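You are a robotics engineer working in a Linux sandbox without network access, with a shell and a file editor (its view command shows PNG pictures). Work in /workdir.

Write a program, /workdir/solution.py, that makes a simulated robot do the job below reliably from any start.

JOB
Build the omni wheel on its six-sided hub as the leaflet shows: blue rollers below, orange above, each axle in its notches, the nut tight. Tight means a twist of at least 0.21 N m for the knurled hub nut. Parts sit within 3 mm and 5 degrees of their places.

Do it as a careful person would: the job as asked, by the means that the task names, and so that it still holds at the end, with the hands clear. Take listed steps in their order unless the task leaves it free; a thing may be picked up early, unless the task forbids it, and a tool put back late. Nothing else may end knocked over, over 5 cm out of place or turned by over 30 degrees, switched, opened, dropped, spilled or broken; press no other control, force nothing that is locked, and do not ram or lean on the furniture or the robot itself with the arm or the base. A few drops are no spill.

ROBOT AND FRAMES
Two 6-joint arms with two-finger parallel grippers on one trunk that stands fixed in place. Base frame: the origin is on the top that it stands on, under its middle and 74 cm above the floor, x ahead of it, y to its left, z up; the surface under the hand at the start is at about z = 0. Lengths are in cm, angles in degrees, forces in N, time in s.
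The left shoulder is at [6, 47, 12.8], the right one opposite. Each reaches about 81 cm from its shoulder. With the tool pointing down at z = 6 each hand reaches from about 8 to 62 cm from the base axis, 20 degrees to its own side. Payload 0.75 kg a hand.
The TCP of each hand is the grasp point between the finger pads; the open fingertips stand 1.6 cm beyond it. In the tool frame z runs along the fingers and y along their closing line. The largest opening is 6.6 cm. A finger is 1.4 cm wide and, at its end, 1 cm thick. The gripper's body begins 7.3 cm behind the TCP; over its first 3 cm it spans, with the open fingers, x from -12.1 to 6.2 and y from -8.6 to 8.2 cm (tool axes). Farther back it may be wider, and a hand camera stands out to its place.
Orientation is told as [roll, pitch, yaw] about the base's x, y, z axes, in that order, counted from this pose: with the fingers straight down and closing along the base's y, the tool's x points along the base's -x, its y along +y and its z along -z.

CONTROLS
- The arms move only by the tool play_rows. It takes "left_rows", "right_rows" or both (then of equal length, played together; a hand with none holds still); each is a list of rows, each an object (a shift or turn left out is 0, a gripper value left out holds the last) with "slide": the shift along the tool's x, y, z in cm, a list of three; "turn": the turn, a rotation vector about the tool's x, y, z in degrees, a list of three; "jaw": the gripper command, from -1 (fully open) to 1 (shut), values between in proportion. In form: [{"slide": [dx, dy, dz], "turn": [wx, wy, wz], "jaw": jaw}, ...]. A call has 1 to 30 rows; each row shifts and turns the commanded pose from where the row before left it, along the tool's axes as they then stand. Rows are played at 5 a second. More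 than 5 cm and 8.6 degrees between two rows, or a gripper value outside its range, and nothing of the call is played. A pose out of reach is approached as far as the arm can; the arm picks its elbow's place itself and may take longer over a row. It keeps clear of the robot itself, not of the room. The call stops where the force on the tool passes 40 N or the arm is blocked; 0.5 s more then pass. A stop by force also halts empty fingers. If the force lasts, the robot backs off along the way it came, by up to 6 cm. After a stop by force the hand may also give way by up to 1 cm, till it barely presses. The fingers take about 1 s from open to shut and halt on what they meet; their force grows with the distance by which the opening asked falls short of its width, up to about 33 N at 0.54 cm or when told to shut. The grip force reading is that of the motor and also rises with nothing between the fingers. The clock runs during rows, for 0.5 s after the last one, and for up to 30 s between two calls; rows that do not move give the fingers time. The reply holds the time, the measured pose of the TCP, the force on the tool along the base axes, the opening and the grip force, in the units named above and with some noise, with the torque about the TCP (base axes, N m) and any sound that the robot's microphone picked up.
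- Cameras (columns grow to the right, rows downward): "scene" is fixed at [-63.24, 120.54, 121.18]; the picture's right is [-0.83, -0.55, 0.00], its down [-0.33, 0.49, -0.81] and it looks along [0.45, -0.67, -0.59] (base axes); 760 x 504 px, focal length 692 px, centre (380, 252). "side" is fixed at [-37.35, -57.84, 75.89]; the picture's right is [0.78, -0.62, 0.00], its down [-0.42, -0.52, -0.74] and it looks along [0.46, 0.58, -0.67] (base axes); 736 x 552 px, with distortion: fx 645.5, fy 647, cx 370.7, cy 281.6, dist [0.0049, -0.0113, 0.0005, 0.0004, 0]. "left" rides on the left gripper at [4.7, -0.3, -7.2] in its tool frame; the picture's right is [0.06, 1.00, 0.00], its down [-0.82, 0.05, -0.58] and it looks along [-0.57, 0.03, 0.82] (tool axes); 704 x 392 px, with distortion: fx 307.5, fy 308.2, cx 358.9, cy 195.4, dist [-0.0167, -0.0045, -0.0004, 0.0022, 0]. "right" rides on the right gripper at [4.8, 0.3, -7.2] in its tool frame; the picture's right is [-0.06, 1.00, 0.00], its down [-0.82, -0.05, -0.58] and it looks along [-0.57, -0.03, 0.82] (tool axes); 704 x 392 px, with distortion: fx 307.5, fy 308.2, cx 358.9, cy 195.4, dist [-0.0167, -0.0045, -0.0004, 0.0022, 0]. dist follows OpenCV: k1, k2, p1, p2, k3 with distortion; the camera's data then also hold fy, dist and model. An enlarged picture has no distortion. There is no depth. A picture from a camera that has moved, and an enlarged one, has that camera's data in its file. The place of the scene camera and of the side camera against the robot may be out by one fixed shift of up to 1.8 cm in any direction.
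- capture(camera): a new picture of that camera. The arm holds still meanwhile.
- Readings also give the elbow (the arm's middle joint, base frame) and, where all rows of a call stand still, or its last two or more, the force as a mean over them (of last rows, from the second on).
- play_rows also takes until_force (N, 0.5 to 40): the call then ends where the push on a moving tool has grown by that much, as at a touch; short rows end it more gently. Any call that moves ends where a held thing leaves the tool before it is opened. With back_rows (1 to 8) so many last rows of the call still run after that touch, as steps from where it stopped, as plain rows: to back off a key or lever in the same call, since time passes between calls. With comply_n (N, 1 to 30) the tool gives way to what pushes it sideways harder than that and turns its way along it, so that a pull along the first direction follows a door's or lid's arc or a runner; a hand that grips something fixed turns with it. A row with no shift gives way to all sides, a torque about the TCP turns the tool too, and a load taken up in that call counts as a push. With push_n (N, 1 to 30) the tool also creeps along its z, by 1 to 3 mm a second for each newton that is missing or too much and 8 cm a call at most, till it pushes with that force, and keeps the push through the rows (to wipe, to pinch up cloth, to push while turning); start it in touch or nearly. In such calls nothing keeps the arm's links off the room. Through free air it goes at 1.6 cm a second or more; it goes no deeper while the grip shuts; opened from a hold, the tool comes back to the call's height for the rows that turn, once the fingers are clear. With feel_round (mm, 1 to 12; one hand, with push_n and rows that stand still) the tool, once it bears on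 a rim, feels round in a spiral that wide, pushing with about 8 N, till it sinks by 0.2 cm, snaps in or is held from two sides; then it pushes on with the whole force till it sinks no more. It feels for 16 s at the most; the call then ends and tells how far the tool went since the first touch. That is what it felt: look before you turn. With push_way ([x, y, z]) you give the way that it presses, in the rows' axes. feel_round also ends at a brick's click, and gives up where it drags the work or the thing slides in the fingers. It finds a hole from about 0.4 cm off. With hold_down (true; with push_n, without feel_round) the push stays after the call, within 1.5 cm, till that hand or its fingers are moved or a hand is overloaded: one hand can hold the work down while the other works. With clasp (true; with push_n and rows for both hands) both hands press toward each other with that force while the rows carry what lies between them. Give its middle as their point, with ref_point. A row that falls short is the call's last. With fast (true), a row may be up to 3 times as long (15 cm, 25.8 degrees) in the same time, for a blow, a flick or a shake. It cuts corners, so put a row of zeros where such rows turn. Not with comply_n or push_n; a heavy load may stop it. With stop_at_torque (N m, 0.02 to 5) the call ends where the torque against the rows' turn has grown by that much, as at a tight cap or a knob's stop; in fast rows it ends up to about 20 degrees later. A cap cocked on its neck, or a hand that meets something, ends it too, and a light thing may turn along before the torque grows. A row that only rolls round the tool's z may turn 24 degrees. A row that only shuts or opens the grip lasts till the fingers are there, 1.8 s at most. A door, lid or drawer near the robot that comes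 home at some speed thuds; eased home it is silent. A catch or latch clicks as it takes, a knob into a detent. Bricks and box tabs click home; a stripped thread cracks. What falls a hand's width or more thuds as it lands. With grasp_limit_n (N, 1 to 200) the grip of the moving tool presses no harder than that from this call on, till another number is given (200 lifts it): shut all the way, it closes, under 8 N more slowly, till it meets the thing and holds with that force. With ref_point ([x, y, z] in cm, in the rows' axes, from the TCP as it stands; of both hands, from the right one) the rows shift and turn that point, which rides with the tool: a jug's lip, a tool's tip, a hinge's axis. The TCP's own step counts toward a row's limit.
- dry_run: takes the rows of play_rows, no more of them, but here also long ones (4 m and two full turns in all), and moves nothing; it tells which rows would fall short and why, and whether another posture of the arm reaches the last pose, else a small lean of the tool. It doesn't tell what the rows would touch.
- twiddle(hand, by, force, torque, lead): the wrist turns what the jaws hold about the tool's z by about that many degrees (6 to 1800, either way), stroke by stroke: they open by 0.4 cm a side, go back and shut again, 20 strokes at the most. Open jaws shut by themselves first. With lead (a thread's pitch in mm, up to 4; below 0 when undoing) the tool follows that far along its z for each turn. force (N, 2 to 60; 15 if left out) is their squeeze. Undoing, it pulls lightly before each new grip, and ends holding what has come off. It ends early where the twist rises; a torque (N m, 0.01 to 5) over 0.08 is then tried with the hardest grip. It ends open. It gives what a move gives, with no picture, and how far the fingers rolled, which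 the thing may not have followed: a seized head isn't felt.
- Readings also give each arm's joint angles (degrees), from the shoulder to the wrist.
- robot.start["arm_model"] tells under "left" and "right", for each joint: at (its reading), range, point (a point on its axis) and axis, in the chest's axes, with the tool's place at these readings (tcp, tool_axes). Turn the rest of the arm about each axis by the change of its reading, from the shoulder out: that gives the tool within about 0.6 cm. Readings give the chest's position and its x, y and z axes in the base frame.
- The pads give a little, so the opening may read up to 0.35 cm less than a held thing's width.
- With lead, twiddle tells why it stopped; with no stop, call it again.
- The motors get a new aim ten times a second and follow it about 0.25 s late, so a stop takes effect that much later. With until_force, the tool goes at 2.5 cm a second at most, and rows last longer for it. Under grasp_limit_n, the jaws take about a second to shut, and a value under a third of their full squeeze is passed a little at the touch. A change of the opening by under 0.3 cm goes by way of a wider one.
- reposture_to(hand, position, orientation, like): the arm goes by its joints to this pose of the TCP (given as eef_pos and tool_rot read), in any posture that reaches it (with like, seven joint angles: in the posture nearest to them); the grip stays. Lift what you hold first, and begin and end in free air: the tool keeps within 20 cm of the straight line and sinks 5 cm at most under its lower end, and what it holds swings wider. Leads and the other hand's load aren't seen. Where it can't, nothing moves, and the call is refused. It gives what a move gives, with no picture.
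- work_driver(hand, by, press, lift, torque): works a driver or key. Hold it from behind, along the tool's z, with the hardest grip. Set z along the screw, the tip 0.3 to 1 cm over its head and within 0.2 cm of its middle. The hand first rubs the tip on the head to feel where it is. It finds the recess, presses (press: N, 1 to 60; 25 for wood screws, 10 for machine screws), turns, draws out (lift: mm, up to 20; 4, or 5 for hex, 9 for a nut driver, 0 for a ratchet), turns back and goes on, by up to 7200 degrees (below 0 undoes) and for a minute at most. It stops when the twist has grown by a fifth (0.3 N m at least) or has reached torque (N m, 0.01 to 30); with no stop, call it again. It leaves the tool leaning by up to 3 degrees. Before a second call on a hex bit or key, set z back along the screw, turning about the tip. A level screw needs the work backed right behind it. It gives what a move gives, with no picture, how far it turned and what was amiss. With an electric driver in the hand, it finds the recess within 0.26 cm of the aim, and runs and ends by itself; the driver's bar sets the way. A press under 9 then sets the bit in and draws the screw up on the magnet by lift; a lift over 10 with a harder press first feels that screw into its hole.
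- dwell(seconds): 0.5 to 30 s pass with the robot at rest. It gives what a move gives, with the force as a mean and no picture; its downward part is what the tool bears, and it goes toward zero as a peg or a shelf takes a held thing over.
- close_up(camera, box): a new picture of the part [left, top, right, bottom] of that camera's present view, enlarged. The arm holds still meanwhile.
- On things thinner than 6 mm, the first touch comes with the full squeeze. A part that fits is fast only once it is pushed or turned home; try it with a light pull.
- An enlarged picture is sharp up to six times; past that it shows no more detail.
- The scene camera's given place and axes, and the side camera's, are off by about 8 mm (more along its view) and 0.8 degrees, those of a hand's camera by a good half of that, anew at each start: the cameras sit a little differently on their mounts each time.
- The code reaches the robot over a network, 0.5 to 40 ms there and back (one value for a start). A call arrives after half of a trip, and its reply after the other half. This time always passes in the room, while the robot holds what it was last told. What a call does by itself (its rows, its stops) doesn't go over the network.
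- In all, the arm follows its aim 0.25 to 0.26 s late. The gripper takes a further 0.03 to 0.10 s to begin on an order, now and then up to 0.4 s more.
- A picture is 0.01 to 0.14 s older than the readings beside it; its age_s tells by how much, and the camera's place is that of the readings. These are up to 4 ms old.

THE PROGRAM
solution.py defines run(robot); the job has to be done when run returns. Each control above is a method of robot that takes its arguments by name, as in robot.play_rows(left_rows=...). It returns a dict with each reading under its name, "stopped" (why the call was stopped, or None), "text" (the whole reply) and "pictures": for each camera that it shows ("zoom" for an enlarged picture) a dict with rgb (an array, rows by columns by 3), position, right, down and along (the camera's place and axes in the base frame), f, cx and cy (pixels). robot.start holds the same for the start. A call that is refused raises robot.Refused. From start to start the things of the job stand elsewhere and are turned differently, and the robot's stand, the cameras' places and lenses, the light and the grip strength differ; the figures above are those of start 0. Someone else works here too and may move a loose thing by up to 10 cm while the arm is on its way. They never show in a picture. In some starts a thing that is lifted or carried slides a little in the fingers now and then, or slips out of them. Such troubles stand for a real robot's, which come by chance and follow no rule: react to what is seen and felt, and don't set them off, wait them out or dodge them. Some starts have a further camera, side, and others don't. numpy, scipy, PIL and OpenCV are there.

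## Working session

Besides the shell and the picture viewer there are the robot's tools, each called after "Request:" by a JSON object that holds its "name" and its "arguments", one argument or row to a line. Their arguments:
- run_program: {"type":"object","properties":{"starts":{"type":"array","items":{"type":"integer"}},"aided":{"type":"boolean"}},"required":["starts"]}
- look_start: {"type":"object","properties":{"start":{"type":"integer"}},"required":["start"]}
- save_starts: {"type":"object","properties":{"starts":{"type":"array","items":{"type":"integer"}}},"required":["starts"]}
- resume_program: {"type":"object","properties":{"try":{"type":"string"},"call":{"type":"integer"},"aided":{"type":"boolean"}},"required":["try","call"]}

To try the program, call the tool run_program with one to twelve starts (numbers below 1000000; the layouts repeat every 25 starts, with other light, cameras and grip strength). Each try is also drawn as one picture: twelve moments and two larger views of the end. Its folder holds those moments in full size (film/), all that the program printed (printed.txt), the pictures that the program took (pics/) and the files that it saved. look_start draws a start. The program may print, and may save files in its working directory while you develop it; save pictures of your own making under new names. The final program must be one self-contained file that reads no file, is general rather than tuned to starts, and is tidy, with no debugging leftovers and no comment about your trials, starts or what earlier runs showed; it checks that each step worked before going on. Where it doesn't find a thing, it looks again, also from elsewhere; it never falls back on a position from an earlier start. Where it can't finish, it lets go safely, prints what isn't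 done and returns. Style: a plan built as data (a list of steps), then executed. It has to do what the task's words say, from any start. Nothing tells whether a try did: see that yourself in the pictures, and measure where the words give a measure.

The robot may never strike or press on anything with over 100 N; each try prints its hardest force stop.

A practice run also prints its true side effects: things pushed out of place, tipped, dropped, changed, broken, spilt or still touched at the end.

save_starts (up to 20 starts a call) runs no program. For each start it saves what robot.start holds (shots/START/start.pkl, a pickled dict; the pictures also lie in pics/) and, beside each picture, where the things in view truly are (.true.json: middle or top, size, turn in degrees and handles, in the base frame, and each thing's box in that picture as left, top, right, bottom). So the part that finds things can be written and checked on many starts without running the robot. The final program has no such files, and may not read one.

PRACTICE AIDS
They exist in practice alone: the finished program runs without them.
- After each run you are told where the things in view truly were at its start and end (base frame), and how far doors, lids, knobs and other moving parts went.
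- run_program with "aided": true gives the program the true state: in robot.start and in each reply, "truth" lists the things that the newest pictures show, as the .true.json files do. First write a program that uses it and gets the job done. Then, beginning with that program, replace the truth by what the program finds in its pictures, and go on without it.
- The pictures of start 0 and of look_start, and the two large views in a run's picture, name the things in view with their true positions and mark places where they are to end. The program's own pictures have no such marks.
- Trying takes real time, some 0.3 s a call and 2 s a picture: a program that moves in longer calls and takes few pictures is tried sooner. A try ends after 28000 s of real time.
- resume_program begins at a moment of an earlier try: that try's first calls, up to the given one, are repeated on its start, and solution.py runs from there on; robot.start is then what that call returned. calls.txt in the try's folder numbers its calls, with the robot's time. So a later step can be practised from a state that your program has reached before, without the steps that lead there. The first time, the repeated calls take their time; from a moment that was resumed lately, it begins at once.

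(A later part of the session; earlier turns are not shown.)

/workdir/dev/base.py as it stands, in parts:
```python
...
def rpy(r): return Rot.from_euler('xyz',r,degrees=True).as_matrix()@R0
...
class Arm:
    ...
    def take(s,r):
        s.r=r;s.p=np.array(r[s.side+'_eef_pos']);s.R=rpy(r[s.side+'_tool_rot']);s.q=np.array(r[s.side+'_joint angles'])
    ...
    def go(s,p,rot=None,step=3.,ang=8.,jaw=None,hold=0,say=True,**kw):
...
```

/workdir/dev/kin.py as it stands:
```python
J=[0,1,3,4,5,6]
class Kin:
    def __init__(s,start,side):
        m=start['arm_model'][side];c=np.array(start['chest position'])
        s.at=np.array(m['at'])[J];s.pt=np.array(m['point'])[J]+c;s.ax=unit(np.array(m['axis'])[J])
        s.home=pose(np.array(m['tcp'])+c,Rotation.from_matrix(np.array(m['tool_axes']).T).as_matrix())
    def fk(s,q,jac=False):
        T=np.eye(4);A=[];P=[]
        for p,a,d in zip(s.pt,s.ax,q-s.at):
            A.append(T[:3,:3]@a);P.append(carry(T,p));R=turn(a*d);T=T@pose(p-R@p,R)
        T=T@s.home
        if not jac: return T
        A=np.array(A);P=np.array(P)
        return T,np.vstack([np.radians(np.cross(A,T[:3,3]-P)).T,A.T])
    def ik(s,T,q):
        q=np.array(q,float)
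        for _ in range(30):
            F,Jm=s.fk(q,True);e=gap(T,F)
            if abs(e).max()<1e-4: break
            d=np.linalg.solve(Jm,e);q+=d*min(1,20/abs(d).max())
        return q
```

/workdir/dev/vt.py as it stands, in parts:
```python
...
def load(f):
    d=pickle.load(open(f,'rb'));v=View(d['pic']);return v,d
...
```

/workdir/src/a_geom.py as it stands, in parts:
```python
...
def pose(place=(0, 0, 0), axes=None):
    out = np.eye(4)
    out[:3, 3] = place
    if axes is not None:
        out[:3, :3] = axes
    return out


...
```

```bash
cd /workdir; cat > dev/e5.py <<'E'
def run(robot):
    L=Arm(robot,'left');K=Kin(robot.start,'left');rng=np.random.default_rng(0)
    L.go([25,30,25],[0,0,-60],say=False)
    r=robot.reposture_to(hand='left',position=[16,6,14],orientation=[0,0,-90])
    L.take(r);L.cp=np.array([16.,6,14]);L.cR=rpy([0,0,-90])
    q0=K.ik(pose(L.cp,L.cR),L.q[J]);log=[]
    def play(qs):
        rows=[]
        for q in qs:
            t=K.fk(q);rows+=L.rows(t[:3,3],t[:3,:3],4.9,8.5);L.cp,L.cR=t[:3,3],t[:3,:3]
        r=robot.play_rows(left_rows=rows);L.take(r);m=K.ik(pose(L.p,L.R),L.q[J])
        log.append(np.r_[q-q0,m-q0,L.q[J]-q0])
    q=q0.copy()
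    for j,s in [(0,.06),(4,.06),(2,.08),(1,.12),(5,.06)]:
        for d in [1]*20+[-1]*20:
            q=q.copy();q[j]+=s*d;play([q])
    np.save('log.npy',log)
E
cat src/a_geom.py dev/kin.py dev/base.py dev/e5.py > solution.py; python3 -c "import matplotlib; print(matplotlib.__version__)"
```

```text
Traceback (most recent call last):
  File "<string>", line 1, in <module>
    import matplotlib; print(matplotlib.__version__)
    ^^^^^^^^^^^^^^^^^
ModuleNotFoundError: No module named 'matplotlib'
```

Request:
{"name": "run_program", "arguments": {
  "starts": [3]
}}

```text
start 3: the program ran to its end; ended at 151 s after 202 calls; force stops 0; side effects: none; picture: runs/009_start3/film.png
truly, at the start (base frame, cm): six-sided hub middle [17.4, -1.0, 3.5], turned -77.0 degrees; lower carrier middle [18.2, 21.8, 1.2], turned -83.0 degrees; middle carrier middle [16.5, -14.5, 1.6], turned -82.0 degrees; star cover middle [18.3, -27.0, 0.8], turned -82.0 degrees; blue roller middle [3.1, 32.8, 1.5], turned -83.0 degrees; blue roller middle [4.0, 25.9, 1.5], turned -83.0 degrees; blue roller middle [4.9, 18.9, 1.5], turned -83.0 degrees; blue roller middle [7.9, 33.4, 1.5], turned -83.0 degrees; blue roller middle [8.8, 26.5, 1.5], turned -83.0 degrees; blue roller middle [9.7, 19.5, 1.5], turned -83.0 degrees; orange roller middle [3.0, -15.8, 1.5], turned -82.0 degrees; orange roller middle [4.0, -22.7, 1.5], turned -82.0 degrees; orange roller middle [5.0, -29.6, 1.5], turned -82.0 degrees; orange roller middle [7.7, -15.1, 1.5], turned -82.0 degrees; orange roller middle [8.7, -22.0, 1.5], turned -82.0 degrees; orange roller middle [9.7, -29.0, 1.5], turned -82.0 degrees
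truly, at the end (base frame, cm): six-sided hub middle [17.4, -1.0, 3.5], turned -77.0 degrees; lower carrier middle [18.2, 21.8, 1.2], turned -83.0 degrees; middle carrier middle [16.5, -14.5, 1.6], turned -82.0 degrees; star cover middle [18.3, -27.0, 0.8], turned -82.0 degrees; blue roller middle [3.1, 32.8, 1.5], turned -83.0 degrees; blue roller middle [4.0, 25.9, 1.5], turned -83.0 degrees; blue roller middle [4.9, 18.9, 1.5], turned -83.0 degrees; blue roller middle [7.9, 33.4, 1.5], turned -83.0 degrees; blue roller middle [8.8, 26.5, 1.5], turned -83.0 degrees; blue roller middle [9.7, 19.5, 1.5], turned -83.0 degrees; orange roller middle [3.0, -15.8, 1.5], turned -82.0 degrees; orange roller middle [4.0, -22.7, 1.5], turned -82.0 degrees; orange roller middle [5.0, -29.6, 1.5], turned -82.0 degrees; orange roller middle [7.7, -15.1, 1.5], turned -82.0 degrees; orange roller middle [8.7, -22.0, 1.5], turned -82.0 degrees; orange roller middle [9.7, -29.0, 1.5], turned -82.0 degrees
```

```bash
cd /workdir; ls; ls src dev runs v; cat src/a_geom.py src/b_shapes.py
```

```text
dev
mont.py
pics
runs
shots
solution.py
src
start0
tri.py
v
dev:
base.py
e1.py
e2.py
e3.py
e4.py
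e5.py
kin.py
rect.py
t1.py
t2.pkl
t2.py
vt.py

runs:
003_start0
004_start0
005_start0
006_start2
006_start3
007_start3
008_start3
008_start5
009_start3

src:
a_geom.py
b_shapes.py
c_fit.py

v:
a.png
b.png
sc0.png
sc1.png
sc2.png
import cv2
import numpy as np
from scipy.spatial.transform import Rotation

cv2.setNumThreads(1)
UP = np.array([0.0, 0.0, 1.0])


# ---------------------------------------------------------------- poses

def unit(v):
    return v / np.maximum(np.linalg.norm(v, axis=-1, keepdims=True), 1e-12)


def turn(vector):
    """Rotation matrix of a rotation vector in degrees."""
    return Rotation.from_rotvec(np.radians(vector)).as_matrix()


def turn_of(matrix):
    return np.degrees(Rotation.from_matrix(matrix).as_rotvec())


def pose(place=(0, 0, 0), axes=None):
    out = np.eye(4)
    out[:3, 3] = place
    if axes is not None:
        out[:3, :3] = axes
    return out


def flat(x=0.0, y=0.0, z=0.0, yaw=0.0):
    return pose((x, y, z), turn([0, 0, yaw]))


def inverse(a):
    return pose(-a[:3, :3].T @ a[:3, 3], a[:3, :3].T)


def carry(a, points):
    return np.asarray(points) @ a[:3, :3].T + a[:3, 3]


def nudged(a, step):
    """The pose shifted by step[:3] and turned about its own origin by step[3:], in the outer axes."""
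    return pose(a[:3, 3] + step[:3], turn(step[3:]) @ a[:3, :3])


def gap(a, b):
    """The step that takes pose b to pose a."""
    return np.r_[a[:3, 3] - b[:3, 3], turn_of(a[:3, :3] @ b[:3, :3].T)]


def yaw_of(a):
    return np.degrees(np.arctan2(a[1, 0], a[0, 0]))


def tilt_of(a):
    return np.degrees(np.arccos(np.clip(a[2, 2], -1, 1)))


def wrap(angle, period=360.0):
    return (angle + period / 2) % period - period / 2


def cross_matrix(v):
    return np.array([[0, -v[2], v[1]], [v[2], 0, -v[0]], [-v[1], v[0], 0]])


# ---------------------------------------------------------------- shapes of the parts

def line_samples(a, b, normal, spacing=0.16):
    """Rows of [point, tangent, outward direction] along a straight edge."""
    a, b = np.array(a, float), np.array(b, float)
    count = max(1, int(round(np.linalg.norm(b - a) / spacing)))
    points = a + np.outer((np.arange(count) + 0.5) / count, b - a)
    return np.hstack([points, np.tile(np.r_[unit(b - a), unit(np.array(normal, float))], (count, 1))])


def moved_samples(a, rows):
    return np.hstack([carry(a, rows[:, :3]), rows[:, 3:6] @ a[:3, :3].T, rows[:, 6:] @ a[:3, :3].T])


class Prism:
    """Closed outlines (solid on their left) drawn up from z0 to z1."""
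    CELL, HALF = 0.02, 5.3

    def __init__(self, outlines, z0, z1, top=True, foot=True):
        self.z0, self.z1 = z0, z1
        side = int(2 * self.HALF / self.CELL)
        self.mask = np.zeros((side, side), np.uint8)
        cv2.fillPoly(self.mask, [np.round(((o + self.HALF) / self.CELL - 0.5) * 8).astype(np.int32)
                                 for o in outlines], 1, shift=3)
        rows = []
        for outline in outlines:
            for before, a, b in zip(np.roll(outline, 1, 0), outline, np.roll(outline, -1, 0)):
                out, out_before = (unit(np.array([d[1], -d[0], 0])) for d in (b - a, a - before))
                if top:
                    rows.append(line_samples([*a, z1], [*b, z1], out + UP))
                if foot:
                    rows.append(line_samples([*a, z0], [*b, z0], out + 0.1 * UP, 0.3))
                if out @ out_before < 0.8:
                    rows.append(line_samples([*a, z0], [*a, z1], out + out_before, 0.25))
        self.rows = np.vstack(rows)

    def edges(self, eye):
        return self.rows

    def holds(self, points):
        inside = (points[:, 2] > self.z0) & (points[:, 2] < self.z1)
        cells = np.clip(((points[inside, :2] + self.HALF) / self.CELL).astype(int), 0, len(self.mask) - 1)
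        inside[inside] = self.mask[cells[:, 1], cells[:, 0]] > 0
        return inside


class Lathe:
    """A profile of (z, radius) turned about z; the rings listed show as edges."""

    def __init__(self, profile, rings, bore=0.0, spacing=0.12):
        self.z, self.r = np.array(profile, float).T
        self.bore, self.spacing = bore, spacing
        rows = [np.zeros((0, 9))]
        for z, r, outward, upward in rings:
            angle = np.linspace(0, 2 * np.pi, max(12, int(2 * np.pi * r / spacing)), endpoint=False)
            radial = np.c_[np.cos(angle), np.sin(angle), 0 * angle]
            rows.append(np.hstack([r * radial + z * UP, np.cross(UP, radial), unit(outward * radial + upward * UP)]))
        self.rows = np.vstack(rows)

    def edges(self, eye):
        rows = [self.rows]
        for z0, z1, r0, r1 in zip(self.z, self.z[1:], self.r, self.r[1:]):
            slope = (r1 - r0) / (z1 - z0)
            cosine = (r0 + slope * (eye[2] - z0)) / max(np.hypot(eye[0], eye[1]), 1e-6)
            if abs(cosine) < 1 and z1 - z0 > self.spacing:
                for angle in np.arctan2(eye[1], eye[0]) + np.arccos(cosine) * np.array([-1, 1]):
                    radial = np.array([np.cos(angle), np.sin(angle), 0])
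                    rows.append(line_samples(r0 * radial + z0 * UP, r1 * radial + z1 * UP,
                                             radial - slope * UP, self.spacing))
        return np.vstack(rows)

    def holds(self, points):
        radius = np.hypot(points[:, 0], points[:, 1])
        return (radius < np.interp(points[:, 2], self.z, self.r, left=0, right=0)) & (radius >= self.bore)


class Wire:
    """Bare edges that hide nothing."""

    def __init__(self, rows):
        self.rows = np.vstack(rows)

    def edges(self, eye):
        return self.rows

    def holds(self, points):
        return np.zeros(len(points), bool)


class Group:
    """Shapes at their poses in one frame."""

    def __init__(self, members):
        self.members = [(shape, at, inverse(at)) for shape, at in members]

    def edges(self, eye):
        return np.vstack([moved_samples(at, shape.edges(carry(back, eye))) for shape, at, back in self.members])

    def holds(self, points):
        return np.any([shape.holds(carry(back, points)) for shape, at, back in self.members], axis=0)


def six_times(points):
    return np.vstack([np.array(points) @ turn([0, 0, 60 * k])[:2, :2].T for k in range(6)])


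def hexagon(apothem, yaw=0.0):
    """Hexagon with a flat toward the given direction."""
    angle = np.radians(yaw + 30 + 60 * np.arange(6))
    return apothem / np.cos(np.pi / 6) * np.c_[np.cos(angle), np.sin(angle)]


G = dict(RIM=5.0, BOSS=1.6, BOSSV=0.54, KNEE=2.9, WALL=1.35, ORBIT=4.1, NOTCH=0.23, NOTCHV=1.97, DEPTH=0.5,
         HOLE=0.86, THICK=1.6, THIN=0.82, FLANGE=2.9, SEAT=0.8, POST=0.82, POSTZ=5.2, NECK=0.55, NECKZ=5.6,
         STUD=0.4, TOP=6.9, RR=1.1, RE=0.98, RH=1.2, RC=0.1, AX=0.2, AXH=1.85)


def star_outline(notched):
    """Outline of a six-armed plate with a roller pocket toward +x."""
    g = G
    side = [(g['BOSS'], g['BOSSV']), (g['KNEE'], g['WALL'])]
    if notched:
        side += [(g['ORBIT'] - g['NOTCH'], g['WALL']), (g['ORBIT'] - g['NOTCH'], g['NOTCHV']),
                 (g['ORBIT'] + g['NOTCH'], g['NOTCHV']), (g['ORBIT'] + g['NOTCH'], g['WALL'])]
    corner = np.arcsin(g['WALL'] / g['RIM'])
    arc = [(g['RIM'] * np.cos(a), g['RIM'] * np.sin(a)) for a in np.linspace(corner, np.pi / 3 - corner, 6)]
    other = (np.array(side) * [1, -1])[::-1] @ turn([0, 0, 60])[:2, :2].T
    return six_times(np.vstack([side, arc, other]))


def plate(z0, z1, yaw, notched):
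    """A six-armed plate whose pockets stand at yaw from the flats of its hole."""
    hole = hexagon(G['HOLE'], -yaw)[::-1]
    if not notched:
        return [(Prism([star_outline(False), hole], z0, z1), flat(yaw=yaw))]
    floor = z1 - G['DEPTH']
    return [(Prism([star_outline(False), hole], z0, floor, top=False), flat(yaw=yaw)),
            (Prism([star_outline(True), hole], floor, z1, foot=False), flat(yaw=yaw))]


def hub_shape():
    g = G
    flange = Lathe([(0, g['FLANGE']), (g['SEAT'], g['FLANGE'])],
                   [(g['SEAT'] - 0.04, g['FLANGE'] - 0.03, 1, 1), (0.05, g['FLANGE'], 1, 0)])
    post = Prism([hexagon(g['POST'])], g['SEAT'], g['POSTZ'])
    low, high = hexagon(g['POST']), hexagon(g['NECK'])
    lead = Wire([line_samples([*a, g['POSTZ']], [*b, g['NECKZ']], [*a, 1], 0.1) for a, b in zip(low, high)]
                + [line_samples([*a, g['NECKZ']], [*b, g['NECKZ']], UP, 0.1) for a, b in zip(high, np.roll(high, 1, 0))])
    cone = Lathe([(g['POSTZ'], g['POST'] - 0.02), (g['NECKZ'], g['NECK'] - 0.02)], [], spacing=9)
    stud = Lathe([(g['NECKZ'], g['STUD']), (g['TOP'] - 0.1, g['STUD']), (g['TOP'], g['STUD'] - 0.1)],
                 [(g['TOP'], g['STUD'] - 0.1, 1, 2)])
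    return Group([(shape, pose()) for shape in (flange, post, lead, cone, stud)])


def roller_shape():
    """A barrel on its axle, along x."""
    g = G
    shoulder = g['RH'] - g['RC']
    belly = [(z, g['RR'] - (g['RR'] - g['RE']) * (z / shoulder) ** 2) for z in np.linspace(-shoulder, shoulder, 7)]
    barrel = Lathe([(-g['RH'], g['RE'] - g['RC']), *belly, (g['RH'], g['RE'] - g['RC'])],
                   [(s * g['RH'], g['RE'] - g['RC'], 1, 2 * s) for s in (-1, 1)], spacing=0.08)
    axle = Lathe([(-g['AXH'] + 0.1, g['AX']), (g['AXH'] - 0.1, g['AX'])], [], spacing=0.08)
    along_x = pose(axes=turn([0, 90, 0]))
    return Group([(barrel, along_x), (axle, along_x)])


def build_shapes():
    g = G
    return {
        'hub': hub_shape(),
        'lower carrier': Group(plate(0, g['THICK'], 0, True)),
        'middle carrier': Group(plate(0, g['THIN'], 0, False) + plate(g['THIN'], g['THIN'] + g['THICK'], 30, True)),
        'star cover': Group(plate(0, g['THIN'], 30, False)),
        'roller': roller_shape(),
    }
```

```bash
cd /workdir; cat src/c_fit.py dev/kin.py dev/base.py dev/vt.py
```

```text
# ---------------------------------------------------------------- pictures and edge fitting

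class View:
    """An undistorted picture with its lens and the pose that the robot reports for its camera."""

    def __init__(self, picture):
        self.rgb = picture['rgb']
        self.f = picture['f']
        self.centre = np.array([picture['cx'], picture['cy']]) - 0.5
        axes = np.c_[picture['right'], picture['down'], picture['along']]
        self.reported = pose(picture['position'], Rotation.from_matrix(axes).as_matrix())
        self.tone = cv2.GaussianBlur(self.rgb.astype(np.float32), (0, 0), 0.9)
        self.free = np.zeros(self.rgb.shape[:2], bool)
        self.free[4:-4, 4:-4] = True

    def pixels(self, points):
        return self.centre + self.f * points[..., :2] / np.maximum(points[..., 2:], 0.3)

    def rays(self, pixels):
        slopes = (np.asarray(pixels, float) - self.centre) / self.f
        return np.concatenate([slopes, np.ones_like(slopes[..., :1])], -1)

    def shows(self, pixels):
        height, width = self.free.shape
        u, v = np.clip(np.round(pixels), 0, [width - 1, height - 1]).astype(int).T
        return self.free[v, u]

    def sample(self, pixels, image=None):
        pixels = pixels.astype(np.float32)
        return cv2.remap(self.tone if image is None else image, pixels[..., 0], pixels[..., 1],
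                         cv2.INTER_LINEAR, borderMode=cv2.BORDER_REPLICATE)


RAY_STEPS = np.cumsum(np.minimum(0.05 * 1.15 ** np.arange(36), 0.3))


def visible_edges(view, shape, at, others=()):
    """The edge samples of a shape at a pose in the camera's frame that nothing hides."""
    eye = inverse(at)[:3, 3]
    rows = shape.edges(eye)
    rows = rows[view.shows(view.pixels(carry(at, rows[:, :3])))]
    start = rows[:, :3] + 0.035 * rows[:, 6:]
    way = unit(eye - start)
    keep = np.abs(np.sum(way * rows[:, 3:6], 1)) < 0.97
    for steps in np.split(RAY_STEPS, [3, 12]):
        path = (start[keep, None] + steps[:, None] * way[keep, None]).reshape(-1, 3)
        hit = shape.holds(path)
        for other, other_at in others:
            hit |= other.holds(carry(inverse(other_at) @ at, path))
        keep[keep] = ~hit.reshape(-1, len(steps)).any(1)
    return rows[keep]


def edge_lines(view, rows, at):
    """Camera-frame points of edge samples, their pixels and the edges' normals in the picture."""
    points = carry(at, rows[:, :3])
    pixels = view.pixels(points)
    along = unit(view.pixels(points + 0.01 * rows[:, 3:6] @ at[:3, :3].T) - pixels)
    return points, pixels, np.c_[-along[:, 1], along[:, 0]]


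def edge_candidates(view, pixels, normals, reach):
    """Offsets and strengths of the four clearest edges across each sample."""
    offsets = np.arange(-np.ceil(reach) - 2, np.ceil(reach) + 3)
    across = pixels[:, None] + offsets[:, None] * normals[:, None]
    aside = 1.5 * np.c_[normals[:, 1], -normals[:, 0]][:, None]
    left, middle, right = (view.sample(across + k * aside) for k in (-1, 0, 1))
    profile = (left + middle + right) / 3
    slope = np.linalg.norm(profile[:, 2:] - profile[:, :-2], axis=2) / 2
    skew = np.linalg.norm(right - left, axis=2)[:, 2:-2] / 3
    before, peak, after = slope[:, :-2], slope[:, 1:-1], slope[:, 2:]
    found = (peak > before) & (peak >= after) & (skew < 0.5 * peak + 0.5)
    where = offsets[2:-2] + 0.5 * (before - after) / np.minimum(before - 2 * peak + after, -1e-6)
    faint = 1.6 + profile[:, 2:-2].mean(2) / 70
    strength = np.where(found, peak ** 2 / (peak ** 2 + faint ** 2), 0)
    best = np.argsort(-strength, 1)[:, :4]
    return np.take_along_axis(np.where(found, where, 0), best, 1), np.take_along_axis(strength, best, 1)


def pixel_rates(view, points, normals):
    """How far each edge moves along its normal in the picture for a shift of its point."""
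    return view.f / points[:, 2:] * np.c_[normals, -np.sum(normals * points[:, :2], 1) / points[:, 2]]


def edge_weights(offsets, strengths, width):
    likely = strengths * np.exp(-0.5 * (offsets / width) ** 2)
    total = likely.sum(1)
    return (likely * offsets).sum(1) / np.maximum(total, 1e-9), total / (total + 0.25)


class Fit:
    """A shape's pose in the camera's frame, how well the picture bears it out, and how surely."""

    def __init__(self, at, score, count, information):
        self.at, self.score, self.count, self.information = at, score, count, information


def fit_shape(view, shape, guess, prior, reach=0.3, others=(), anchor=None):
    """Pull a shape onto the edges of a picture, from up to reach (cm) off; prior holds it near anchor."""
    at, anchor = guess, guess if anchor is None else anchor
    scale = view.f / max(guess[2, 3], 3.0)
    width, information, weights = max(reach * scale / 2, 1.2), np.zeros((6, 6)), np.zeros(1)
    widths = np.r_[np.geomspace(width, 1.2, 2 + int(2 * np.log2(width / 1.2))), 1.2]
    for index, width in enumerate(widths):
        if index in (0, len(widths) // 2, len(widths) - 2):
            rows = visible_edges(view, shape, at, others)
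        if len(rows) < 20:
            return Fit(guess, 0.0, 0, np.zeros((6, 6)))
        points, pixels, normals = edge_lines(view, rows, at)
        offsets, strengths = edge_candidates(view, pixels, normals, 2.5 * width)
        rates = pixel_rates(view, points, normals)
        rates = np.hstack([rates, np.radians(np.cross(points - at[:3, 3], rates))])
        step, noise = np.zeros(6), len(rows) / 40 * max(width / 2, 0.6) ** 2
        for _ in range(4):
            misses, weights = edge_weights(offsets - (rates @ step)[:, None], strengths, width)
            information = (rates * weights[:, None]).T @ rates / noise
            pull = rates.T @ (weights * misses) / noise + prior @ (gap(anchor, at) - step)
            step += np.linalg.solve(information + prior, pull)
        at = nudged(at, step)
    return Fit(at, weights.mean() / 0.8, len(rows), information)


def prior_about(axes, shifts, turns):
    """Information matrix for spreads (cm, degrees) along and about the given axes."""
    out = np.zeros((6, 6))
    out[:3, :3] = axes @ np.diag(1 / np.square(shifts, dtype=float)) @ axes.T
    out[3:, 3:] = axes @ np.diag(1 / np.square(turns, dtype=float)) @ axes.T
    return out


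def plan_view(view, camera, height, middle, half, per_cm):
    """The picture laid flat on a level plane: edge directions (doubled angle), and the plane's corner."""
    ticks = np.arange(-int(half * per_cm), int(half * per_cm) + 1) / per_cm
    ground = np.stack(np.broadcast_arrays(middle[0] + ticks[None], middle[1] + ticks[:, None], height), -1)
    pixels = view.pixels(carry(inverse(camera), ground))
    distance = np.linalg.norm(camera[:3, 3] - [middle[0], middle[1], height])
    smooth = cv2.GaussianBlur(view.tone, (0, 0), max(0.3, 0.4 * view.f / distance / per_cm))
    image = view.sample(pixels, smooth)
    gx, gy = (cv2.Sobel(image, cv2.CV_32F, *order) / 8 for order in ((1, 0), (0, 1)))
    field = np.stack([(gx * gx - gy * gy).sum(2), (2 * gx * gy).sum(2)], -1)
    field /= np.linalg.norm(field, axis=2, keepdims=True) + 25
    field *= view.shows(pixels.reshape(-1, 2)).reshape(pixels.shape[:2])[..., None]
    return cv2.GaussianBlur(field, (0, 0), 0.8), ground[0, 0, :2]


def match_outline(view, camera, rows, height, middle, reach, yaws, per_cm=7.0):
    """Best places (score, x, y, yaw) for level edge samples within reach of a point."""
    radius = int(np.abs(rows[:, :2]).max() * 1.1 * per_cm) + 2
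    field, corner = plan_view(view, camera, height, middle, reach + radius / per_cm, per_cm)
    scores = []
    for yaw in yaws:
        turned = moved_samples(flat(yaw=yaw), rows)
        u, v = (np.round(turned[:, :2] * per_cm).astype(int) + radius).T
        doubled = 2 * np.arctan2(turned[:, 4], turned[:, 3]) + np.pi
        template = np.zeros((2 * radius + 1, 2 * radius + 1, 2), np.float32)
        np.add.at(template, (v, u), np.c_[np.cos(doubled), np.sin(doubled)] / len(rows))
        scores.append(cv2.matchTemplate(field, template, cv2.TM_CCORR))
    scores, found = np.array(scores), []
    for _ in range(3):
        k, v, u = np.unravel_index(scores.argmax(), scores.shape)
        found.append((scores[k, v, u], *(corner + (np.array([u, v]) + radius) / per_cm), yaws[k]))
        scores[:, max(0, v - 7):v + 8, max(0, u - 7):u + 8] = -1
    return found
J=[0,1,3,4,5,6]
class Kin:
    def __init__(s,start,side):
        m=start['arm_model'][side];c=np.array(start['chest position'])
        s.at=np.array(m['at'])[J];s.pt=np.array(m['point'])[J]+c;s.ax=unit(np.array(m['axis'])[J])
        s.home=pose(np.array(m['tcp'])+c,Rotation.from_matrix(np.array(m['tool_axes']).T).as_matrix())
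    def fk(s,q,jac=False):
        T=np.eye(4);A=[];P=[]
        for p,a,d in zip(s.pt,s.ax,q-s.at):
            A.append(T[:3,:3]@a);P.append(carry(T,p));R=turn(a*d);T=T@pose(p-R@p,R)
        T=T@s.home
        if not jac: return T
        A=np.array(A);P=np.array(P)
        return T,np.vstack([np.radians(np.cross(A,T[:3,3]-P)).T,A.T])
    def ik(s,T,q):
        q=np.array(q,float)
        for _ in range(30):
            F,Jm=s.fk(q,True);e=gap(T,F)
            if abs(e).max()<1e-4: break
            d=np.linalg.solve(Jm,e);q+=d*min(1,20/abs(d).max())
        return q
import numpy as np, time, pickle
from scipy.spatial.transform import Rotation as Rot
from PIL import Image
np.set_printoptions(precision=2,suppress=True,linewidth=160)
R0=np.diag([-1.,1.,-1.])
def rpy(r): return Rot.from_euler('xyz',r,degrees=True).as_matrix()@R0
def torpy(R): return Rot.from_matrix(R@R0).as_euler('xyz',degrees=True)
class Arm:
    def __init__(s,robot,side):
        s.robot=robot;s.side=side;s.take(robot.start);s.cp=s.p.copy();s.cR=s.R.copy()
    def take(s,r):
        s.r=r;s.p=np.array(r[s.side+'_eef_pos']);s.R=rpy(r[s.side+'_tool_rot']);s.q=np.array(r[s.side+'_joint angles'])
    def rows(s,p,R,step=3.,ang=8.,jaw=None,hold=0):
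        w=Rot.from_matrix(s.cR.T@R).as_rotvec()
        n=max(1,int(np.ceil(max(np.linalg.norm(p-s.cp)/step,np.degrees(np.linalg.norm(w))/ang))))
        out=[];d=(p-s.cp)/n;Rk=s.cR
        for k in range(n):
            row={'slide':(Rk.T@d).tolist(),'turn':np.degrees(w/n).tolist()}
            if jaw is not None: row['jaw']=jaw
            out.append(row);Rk=Rk@Rot.from_rotvec(w/n).as_matrix()
        return out+[{'slide':[0,0,0]}]*hold
    def go(s,p,rot=None,step=3.,ang=8.,jaw=None,hold=0,say=True,**kw):
        p=np.array(p,float);R=s.cR if rot is None else (rpy(rot) if np.ndim(rot)==1 else rot)
        rows=s.rows(p,R,step,ang,jaw,hold)
        t=time.time()
        for k in range(0,len(rows),30):
            r=s.robot.play_rows(**{s.side+'_rows':rows[k:k+30]},**kw)
        s.cp,s.cR=p,R;s.take(r)
        if say: print(s.side,'cmd',p,torpy(R),'err',s.p-p,np.degrees(Rot.from_matrix(s.R@R.T).as_rotvec()),'F',r[s.side+'_wrist_force'],'w',r[s.side+'_gripper_width'],'q',s.q,r['stopped'],list(r['pictures']),'%.1f %.1fs'%(r['clock'],time.time()-t))
        return r
LOG=[]
def shot(robot,arm,name,box=None,cam=None):
    cam=cam or arm.side
    t=time.time()
    if box is None: r=robot.capture(camera=cam);p=r['pictures'][cam]
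    else: r=robot.close_up(camera=cam,box=box);p=r['pictures']['zoom']
    Image.fromarray(p['rgb']).save(name+'.png')
    pickle.dump(dict(pic=p,read={k:v for k,v in arm.r.items() if k!='pictures'},truth=r.get('truth')),open(name+'.pkl','wb'))
    print('shot',name,'%.1fs'%(time.time()-t),p['rgb'].shape,p['f'])
    return p
import sys,pickle,glob,time
exec(''.join(open('/workdir/src/'+f).read() for f in ['a_geom.py','b_shapes.py','c_fit.py']))
from PIL import Image
np.set_printoptions(precision=2,suppress=True,linewidth=170)
def load(f):
    d=pickle.load(open(f,'rb'));v=View(d['pic']);return v,d
def draw(v,items,scale=2):
    im=cv2.resize((255*(v.rgb/255.)**0.7).astype(np.uint8),None,fx=scale,fy=scale,interpolation=cv2.INTER_CUBIC)
    for shape,at,*o in items:
        rows=visible_edges(v,shape,at,*o)
        for p in v.pixels(carry(at,rows[:,:3])):
            cv2.circle(im,tuple(np.round(((p+.5)*scale-.5)*8).astype(int)),8,(255,0,255),-1,cv2.LINE_AA,3)
    return im
def find_plate(v,shape,top,c,reach=3):
    rows=shape.edges(np.array([0,0,50.]));rows=rows[(abs(rows[:,2]-top)<1e-3)]
    best=None
    for s,x,y,yaw in match_outline(v,v.reported,rows,0.44+top,c,reach,np.arange(0,60,3.))[:1]:
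        g=inverse(v.reported)@flat(x,y,0.44,yaw)
        f=fit_shape(v,shape,g,prior_about(np.eye(3),[1]*3,[5]*3),0.4)
        f.s0=s
        if best is None or f.score>best.score: best=f
    return best
```

View /workdir/start0/pics/000_side.png

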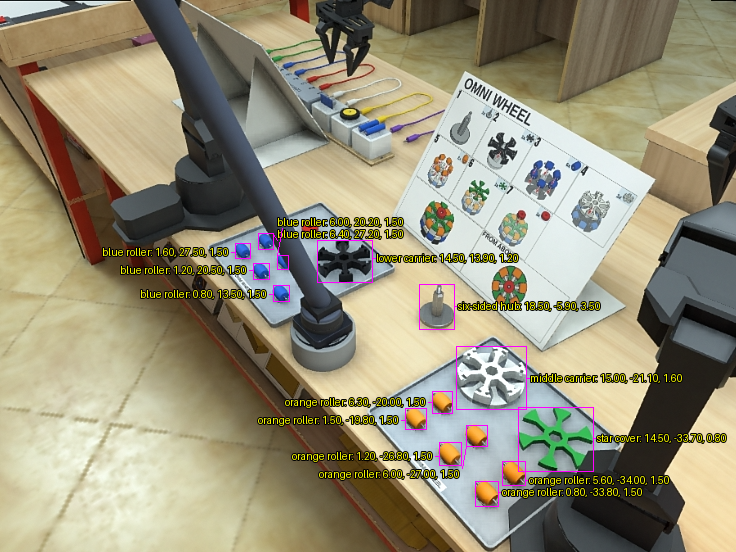

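```bash
cd /workdir; ls runs/004_start0/pics runs/006_start2 runs/007_start3; cat shots/0/pics/000_side.true.json 2>/dev/null | head -c 3000; ls shots/0 shots/0/pics; python -c "
import numpy as np
np.set_printoptions(precision=2,suppress=True,linewidth=200)
L=np.load('runs/009_start3/log.npy')
for b,j in enumerate([0,4,2,1,5]):
    print(j);print(L[40*b:40*b+40,j]);print(L[40*b:40*b+40,6+j]);
"
```

```text
runs/004_start0/pics:
000_left.json
000_left.png
000_right.json
000_right.png
000_scene.json
000_scene.png
000_side.json
000_side.png
001_zoom.json
001_zoom.png
002_zoom.json
002_zoom.png
003_zoom.json
003_zoom.png
004_zoom.json
004_zoom.png
005_zoom.json
005_zoom.png
006_zoom.json
006_zoom.png
007_zoom.json
007_zoom.png
008_zoom.json
008_zoom.png
009_zoom.json
009_zoom.png
010_zoom.json
010_zoom.png

runs/006_start2:
A00.pkl
A00.png
A01.pkl
A01.png
A02.pkl
A02.png
A03.pkl
A03.png
A04.pkl
A04.png
A05.pkl
A05.png
A06.pkl
A06.png
A07.pkl
A07.png
A08.pkl
A08.png
A09.pkl
A09.png
A10.pkl
A10.png
A11.pkl
A11.png
A12.pkl
A12.png
A13.pkl
A13.png
A14.pkl
A14.png
A15.pkl
A15.png
A16.pkl
A16.png
A17.pkl
A17.png
A18.pkl
A18.png
A19.pkl
A19.png
A20.pkl
A20.png
A21.pkl
A21.png
A22.pkl
A22.png
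A23.pkl
A23.png
A24.pkl
A24.png
A25.pkl
A25.png
A26.pkl
A26.png
A27.pkl
A27.png
A28.pkl
A28.png
A29.pkl
A29.png
A30.pkl
A30.png
A31.pkl
A31.png
A32.pkl
A32.png
B0.pkl
B0.png
B0z.pkl
B0z.png
H0.pkl
H0.png
H0z.pkl
H0z.png
H1.pkl
H1.png
M00.pkl
M00.png
M01.pkl
M01.png
M02.pkl
M02.png
M03.pkl
M03.png
M04.pkl
M04.png
M05.pkl
M05.png
M06.pkl
M06.png
S00.pkl
S00.png
S01.pkl
S01.png
calls.txt
film
film.png
full.pkl
full.png
pics
printed.txt
solution.py

runs/007_start3:
F0.pkl
F0.png
F1.pkl
F1.png
F2.pkl
F2.png
F3.pkl
F3.png
Fz0.pkl
Fz0.png
Fz1.pkl
Fz1.png
Fz2.pkl
Fz2.png
Fz3.pkl
Fz3.png
G0.pkl
G0.png
G1.pkl
G1.png
X0.pkl
X0.png
X0z.pkl
X0z.png
X1.pkl
X1.png
X1z.pkl
X1z.png
calls.txt
film
film.png
pics
printed.txt
solution.py
{"time_s": 0.0, "things": [{"name": "six-sided hub", "centre": [18.5, -5.9, 3.5], "size": [5.8, 5.8, 6.9], "yaw": -114.0, "tilt": 0, "foot_top_z": [0.0, 6.9], "box": [419, 284, 454, 329]}, {"name": "lower carrier", "centre": [14.5, 13.9, 1.2], "size": [9.5, 10.0, 1.6], "yaw": -93.0, "tilt": 0, "foot_top_z": [0.4, 2.0], "box": [317, 240, 372, 282]}, {"name": "middle carrier", "centre": [15.0, -21.1, 1.6], "size": [10.0, 10.0, 2.4], "yaw": -93.0, "tilt": 0, "foot_top_z": [0.4, 2.9], "box": [456, 346, 526, 409]}, {"name": "star cover", "centre": [14.5, -33.7, 0.8], "size": [10.0, 9.5, 0.8], "yaw": -93.0, "tilt": 0, "foot_top_z": [0.4, 1.3], "box": [518, 407, 593, 471]}, {"name": "blue roller", "centre": [1.6, 27.5, 1.5], "size": [3.7, 2.2, 2.2], "yaw": -93.0, "tilt": 0, "foot_top_z": [0.4, 2.6], "box": [235, 243, 250, 258]}, {"name": "blue roller", "centre": [1.2, 20.5, 1.5], "size": [3.7, 2.2, 2.2], "yaw": -93.0, "tilt": 0, "foot_top_z": [0.4, 2.6], "box": [253, 263, 269, 279]}, {"name": "blue roller", "centre": [0.8, 13.5, 1.5], "size": [3.7, 2.2, 2.2], "yaw":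 -93.0, "tilt": 0, "foot_top_z": [0.4, 2.6], "box": [273, 285, 289, 301]}, {"name": "blue roller", "centre": [6.4, 27.2, 1.5], "size": [3.7, 2.2, 2.2], "yaw": -93.0, "tilt": 0, "foot_top_z": [0.4, 2.6], "box": [258, 233, 273, 249]}, {"name": "blue roller", "centre": [6.0, 20.2, 1.5], "size": [3.7, 2.2, 2.2], "yaw": -93.0, "tilt": 0, "foot_top_z": [0.4, 2.6], "box": [277, 255, 288, 269]}, {"name": "blue roller", "centre": [5.6, 13.2, 1.5], "size": [3.7, 2.2, 2.2], "yaw": -93.0, "tilt": 0, "foot_top_z": [0.4, 2.6]}, {"name": "orange roller", "centre": [1.5, -19.8, 1.5], "size": [3.7, 2.2, 2.2], "yaw": -93.0, "tilt": 0, "foot_top_z": [0.4, 2.6], "box": [405, 408, 426, 429]}, {"name": "orange roller", "centre": [1.2, -26.8, 1.5], "size": [3.7, 2.2, 2.2], "yaw": -93.0, "tilt": 0, "foot_top_z": [0.4, 2.6], "box": [439, 442, 461, 465]}, {"name": "orange roller", "centre": [0.8, -33.8, 1.5], "size": [3.7, 2.2, 2.2], "yaw": -93.0, "tilt": 0, "foot_top_z": [0.4, 2.6], "box": [475, 481, 498, 506]}, {"name": "orange roller", "centre": [6.3, -20.0, 1.5], "size": [3.7, 2.2, 2.2], "yaw": -93.0, "tilt": 0, "foot_top_z": [0.4, 2.6], "box": [432, 391, 452, 413]}, {"name": "orange roller", "centre": [6.0, -27.0, 1.5], "size": [3.7, 2.2, 2.2], "yaw": -93.0, "tilt": 0, "foot_top_z": [0.4, 2.6], "box": [466, 425, 487, 446]}, {"name": "orange roller", "centre": [5.6, -34.0, 1.5], "size": [3.7, 2.2, 2.2], "yaw": -93.0, "tilt": 0, "foot_top_z": [0.4, 2.6], "box": [502, 461, 525, 485]}]}shots/0:
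pics
start.pkl

shots/0/pics:
000_left.json
000_left.png
000_left.true.json
000_right.json
000_right.png
000_right.true.json
000_scene.json
000_scene.png
000_scene.true.json
000_side.json
000_side.png
000_side.true.json
0
[0.06 0.12 0.18 0.24 0.3  0.36 0.42 0.48 0.54 0.6  0.66 0.72 0.78 0.84 0.9  0.96 1.02 1.08 1.14 1.2  1.14 1.08 1.02 0.96 0.9  0.84 0.78 0.72 0.66 0.6  0.54 0.48 0.42 0.36 0.3  0.24 0.18 0.12 0.06
 0.  ]
[0.06 0.1  0.1  0.1  0.12 0.19 0.22 0.27 0.35 0.37 0.48 0.66 0.72 0.71 0.73 0.73 0.73 0.75 0.76 0.73 0.73 0.73 0.79 0.78 0.79 0.8  0.8  0.8  0.8  0.8  0.76 0.71 0.67 0.47 0.44 0.27 0.23 0.22 0.22
 0.14]
4
[0.06 0.12 0.18 0.24 0.3  0.36 0.42 0.48 0.54 0.6  0.66 0.72 0.78 0.84 0.9  0.96 1.02 1.08 1.14 1.2  1.14 1.08 1.02 0.96 0.9  0.84 0.78 0.72 0.66 0.6  0.54 0.48 0.42 0.36 0.3  0.24 0.18 0.12 0.06
 0.  ]
[ 0.03  0.03  0.    0.   -0.01 -0.02 -0.02 -0.04  0.2   0.2   0.2   0.7   0.7   0.7   0.72  0.71  0.82  1.03  1.03  1.03  1.03  1.01  1.01  1.01  1.02  1.04  0.76  0.76  0.75  0.78  0.75  0.75  0.6
  0.6   0.63  0.51  0.46  0.47  0.35  0.35]
2
[0.08 0.16 0.24 0.32 0.4  0.48 0.56 0.64 0.72 0.8  0.88 0.96 1.04 1.12 1.2  1.28 1.36 1.44 1.52 1.6  1.52 1.44 1.36 1.28 1.2  1.12 1.04 0.96 0.88 0.8  0.72 0.64 0.56 0.48 0.4  0.32 0.24 0.16 0.08
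 0.  ]
[0.47 0.6  0.61 0.77 0.79 0.83 0.83 1.16 1.2  1.18 1.5  1.65 1.68 1.7  1.8  1.83 1.86 1.86 1.87 1.97 2.01 1.92 1.94 1.96 1.95 1.93 1.68 1.66 1.64 1.43 1.39 1.16 1.13 0.98 0.94 0.75 0.73 0.78 0.74
 0.67]
1
[0.12 0.24 0.36 0.48 0.6  0.72 0.84 0.96 1.08 1.2  1.32 1.44 1.56 1.68 1.8  1.92 2.04 2.16 2.28 2.4  2.28 2.16 2.04 1.92 1.8  1.68 1.56 1.44 1.32 1.2  1.08 0.96 0.84 0.72 0.6  0.48 0.36 0.24 0.12
 0.  ]
[0.79 0.84 0.75 0.77 1.03 1.03 1.11 1.22 1.28 1.33 1.55 1.53 1.55 2.21 2.26 2.28 2.34 2.35 2.52 2.85 2.87 2.87 2.91 2.86 2.88 2.83 2.87 2.87 2.82 2.8  2.63 2.67 2.62 2.56 2.47 2.4  2.18 1.82 1.79
 1.8 ]
5
[0.06 0.12 0.18 0.24 0.3  0.36 0.42 0.48 0.54 0.6  0.66 0.72 0.78 0.84 0.9  0.96 1.02 1.08 1.14 1.2  1.14 1.08 1.02 0.96 0.9  0.84 0.78 0.72 0.66 0.6  0.54 0.48 0.42 0.36 0.3  0.24 0.18 0.12 0.06
 0.  ]
[-0.18 -0.17  0.14  0.13  0.13  0.13  0.18  0.18  0.18  0.18  0.16  0.16  0.16  0.47  0.44  0.65  0.65  0.65  0.64  0.63  0.63  0.73  0.71  0.71  0.71  0.71  0.79  0.79  0.84  0.84  0.85  0.75  0.59
  0.57  0.56  0.56  0.56  0.56  0.57  0.45]
```

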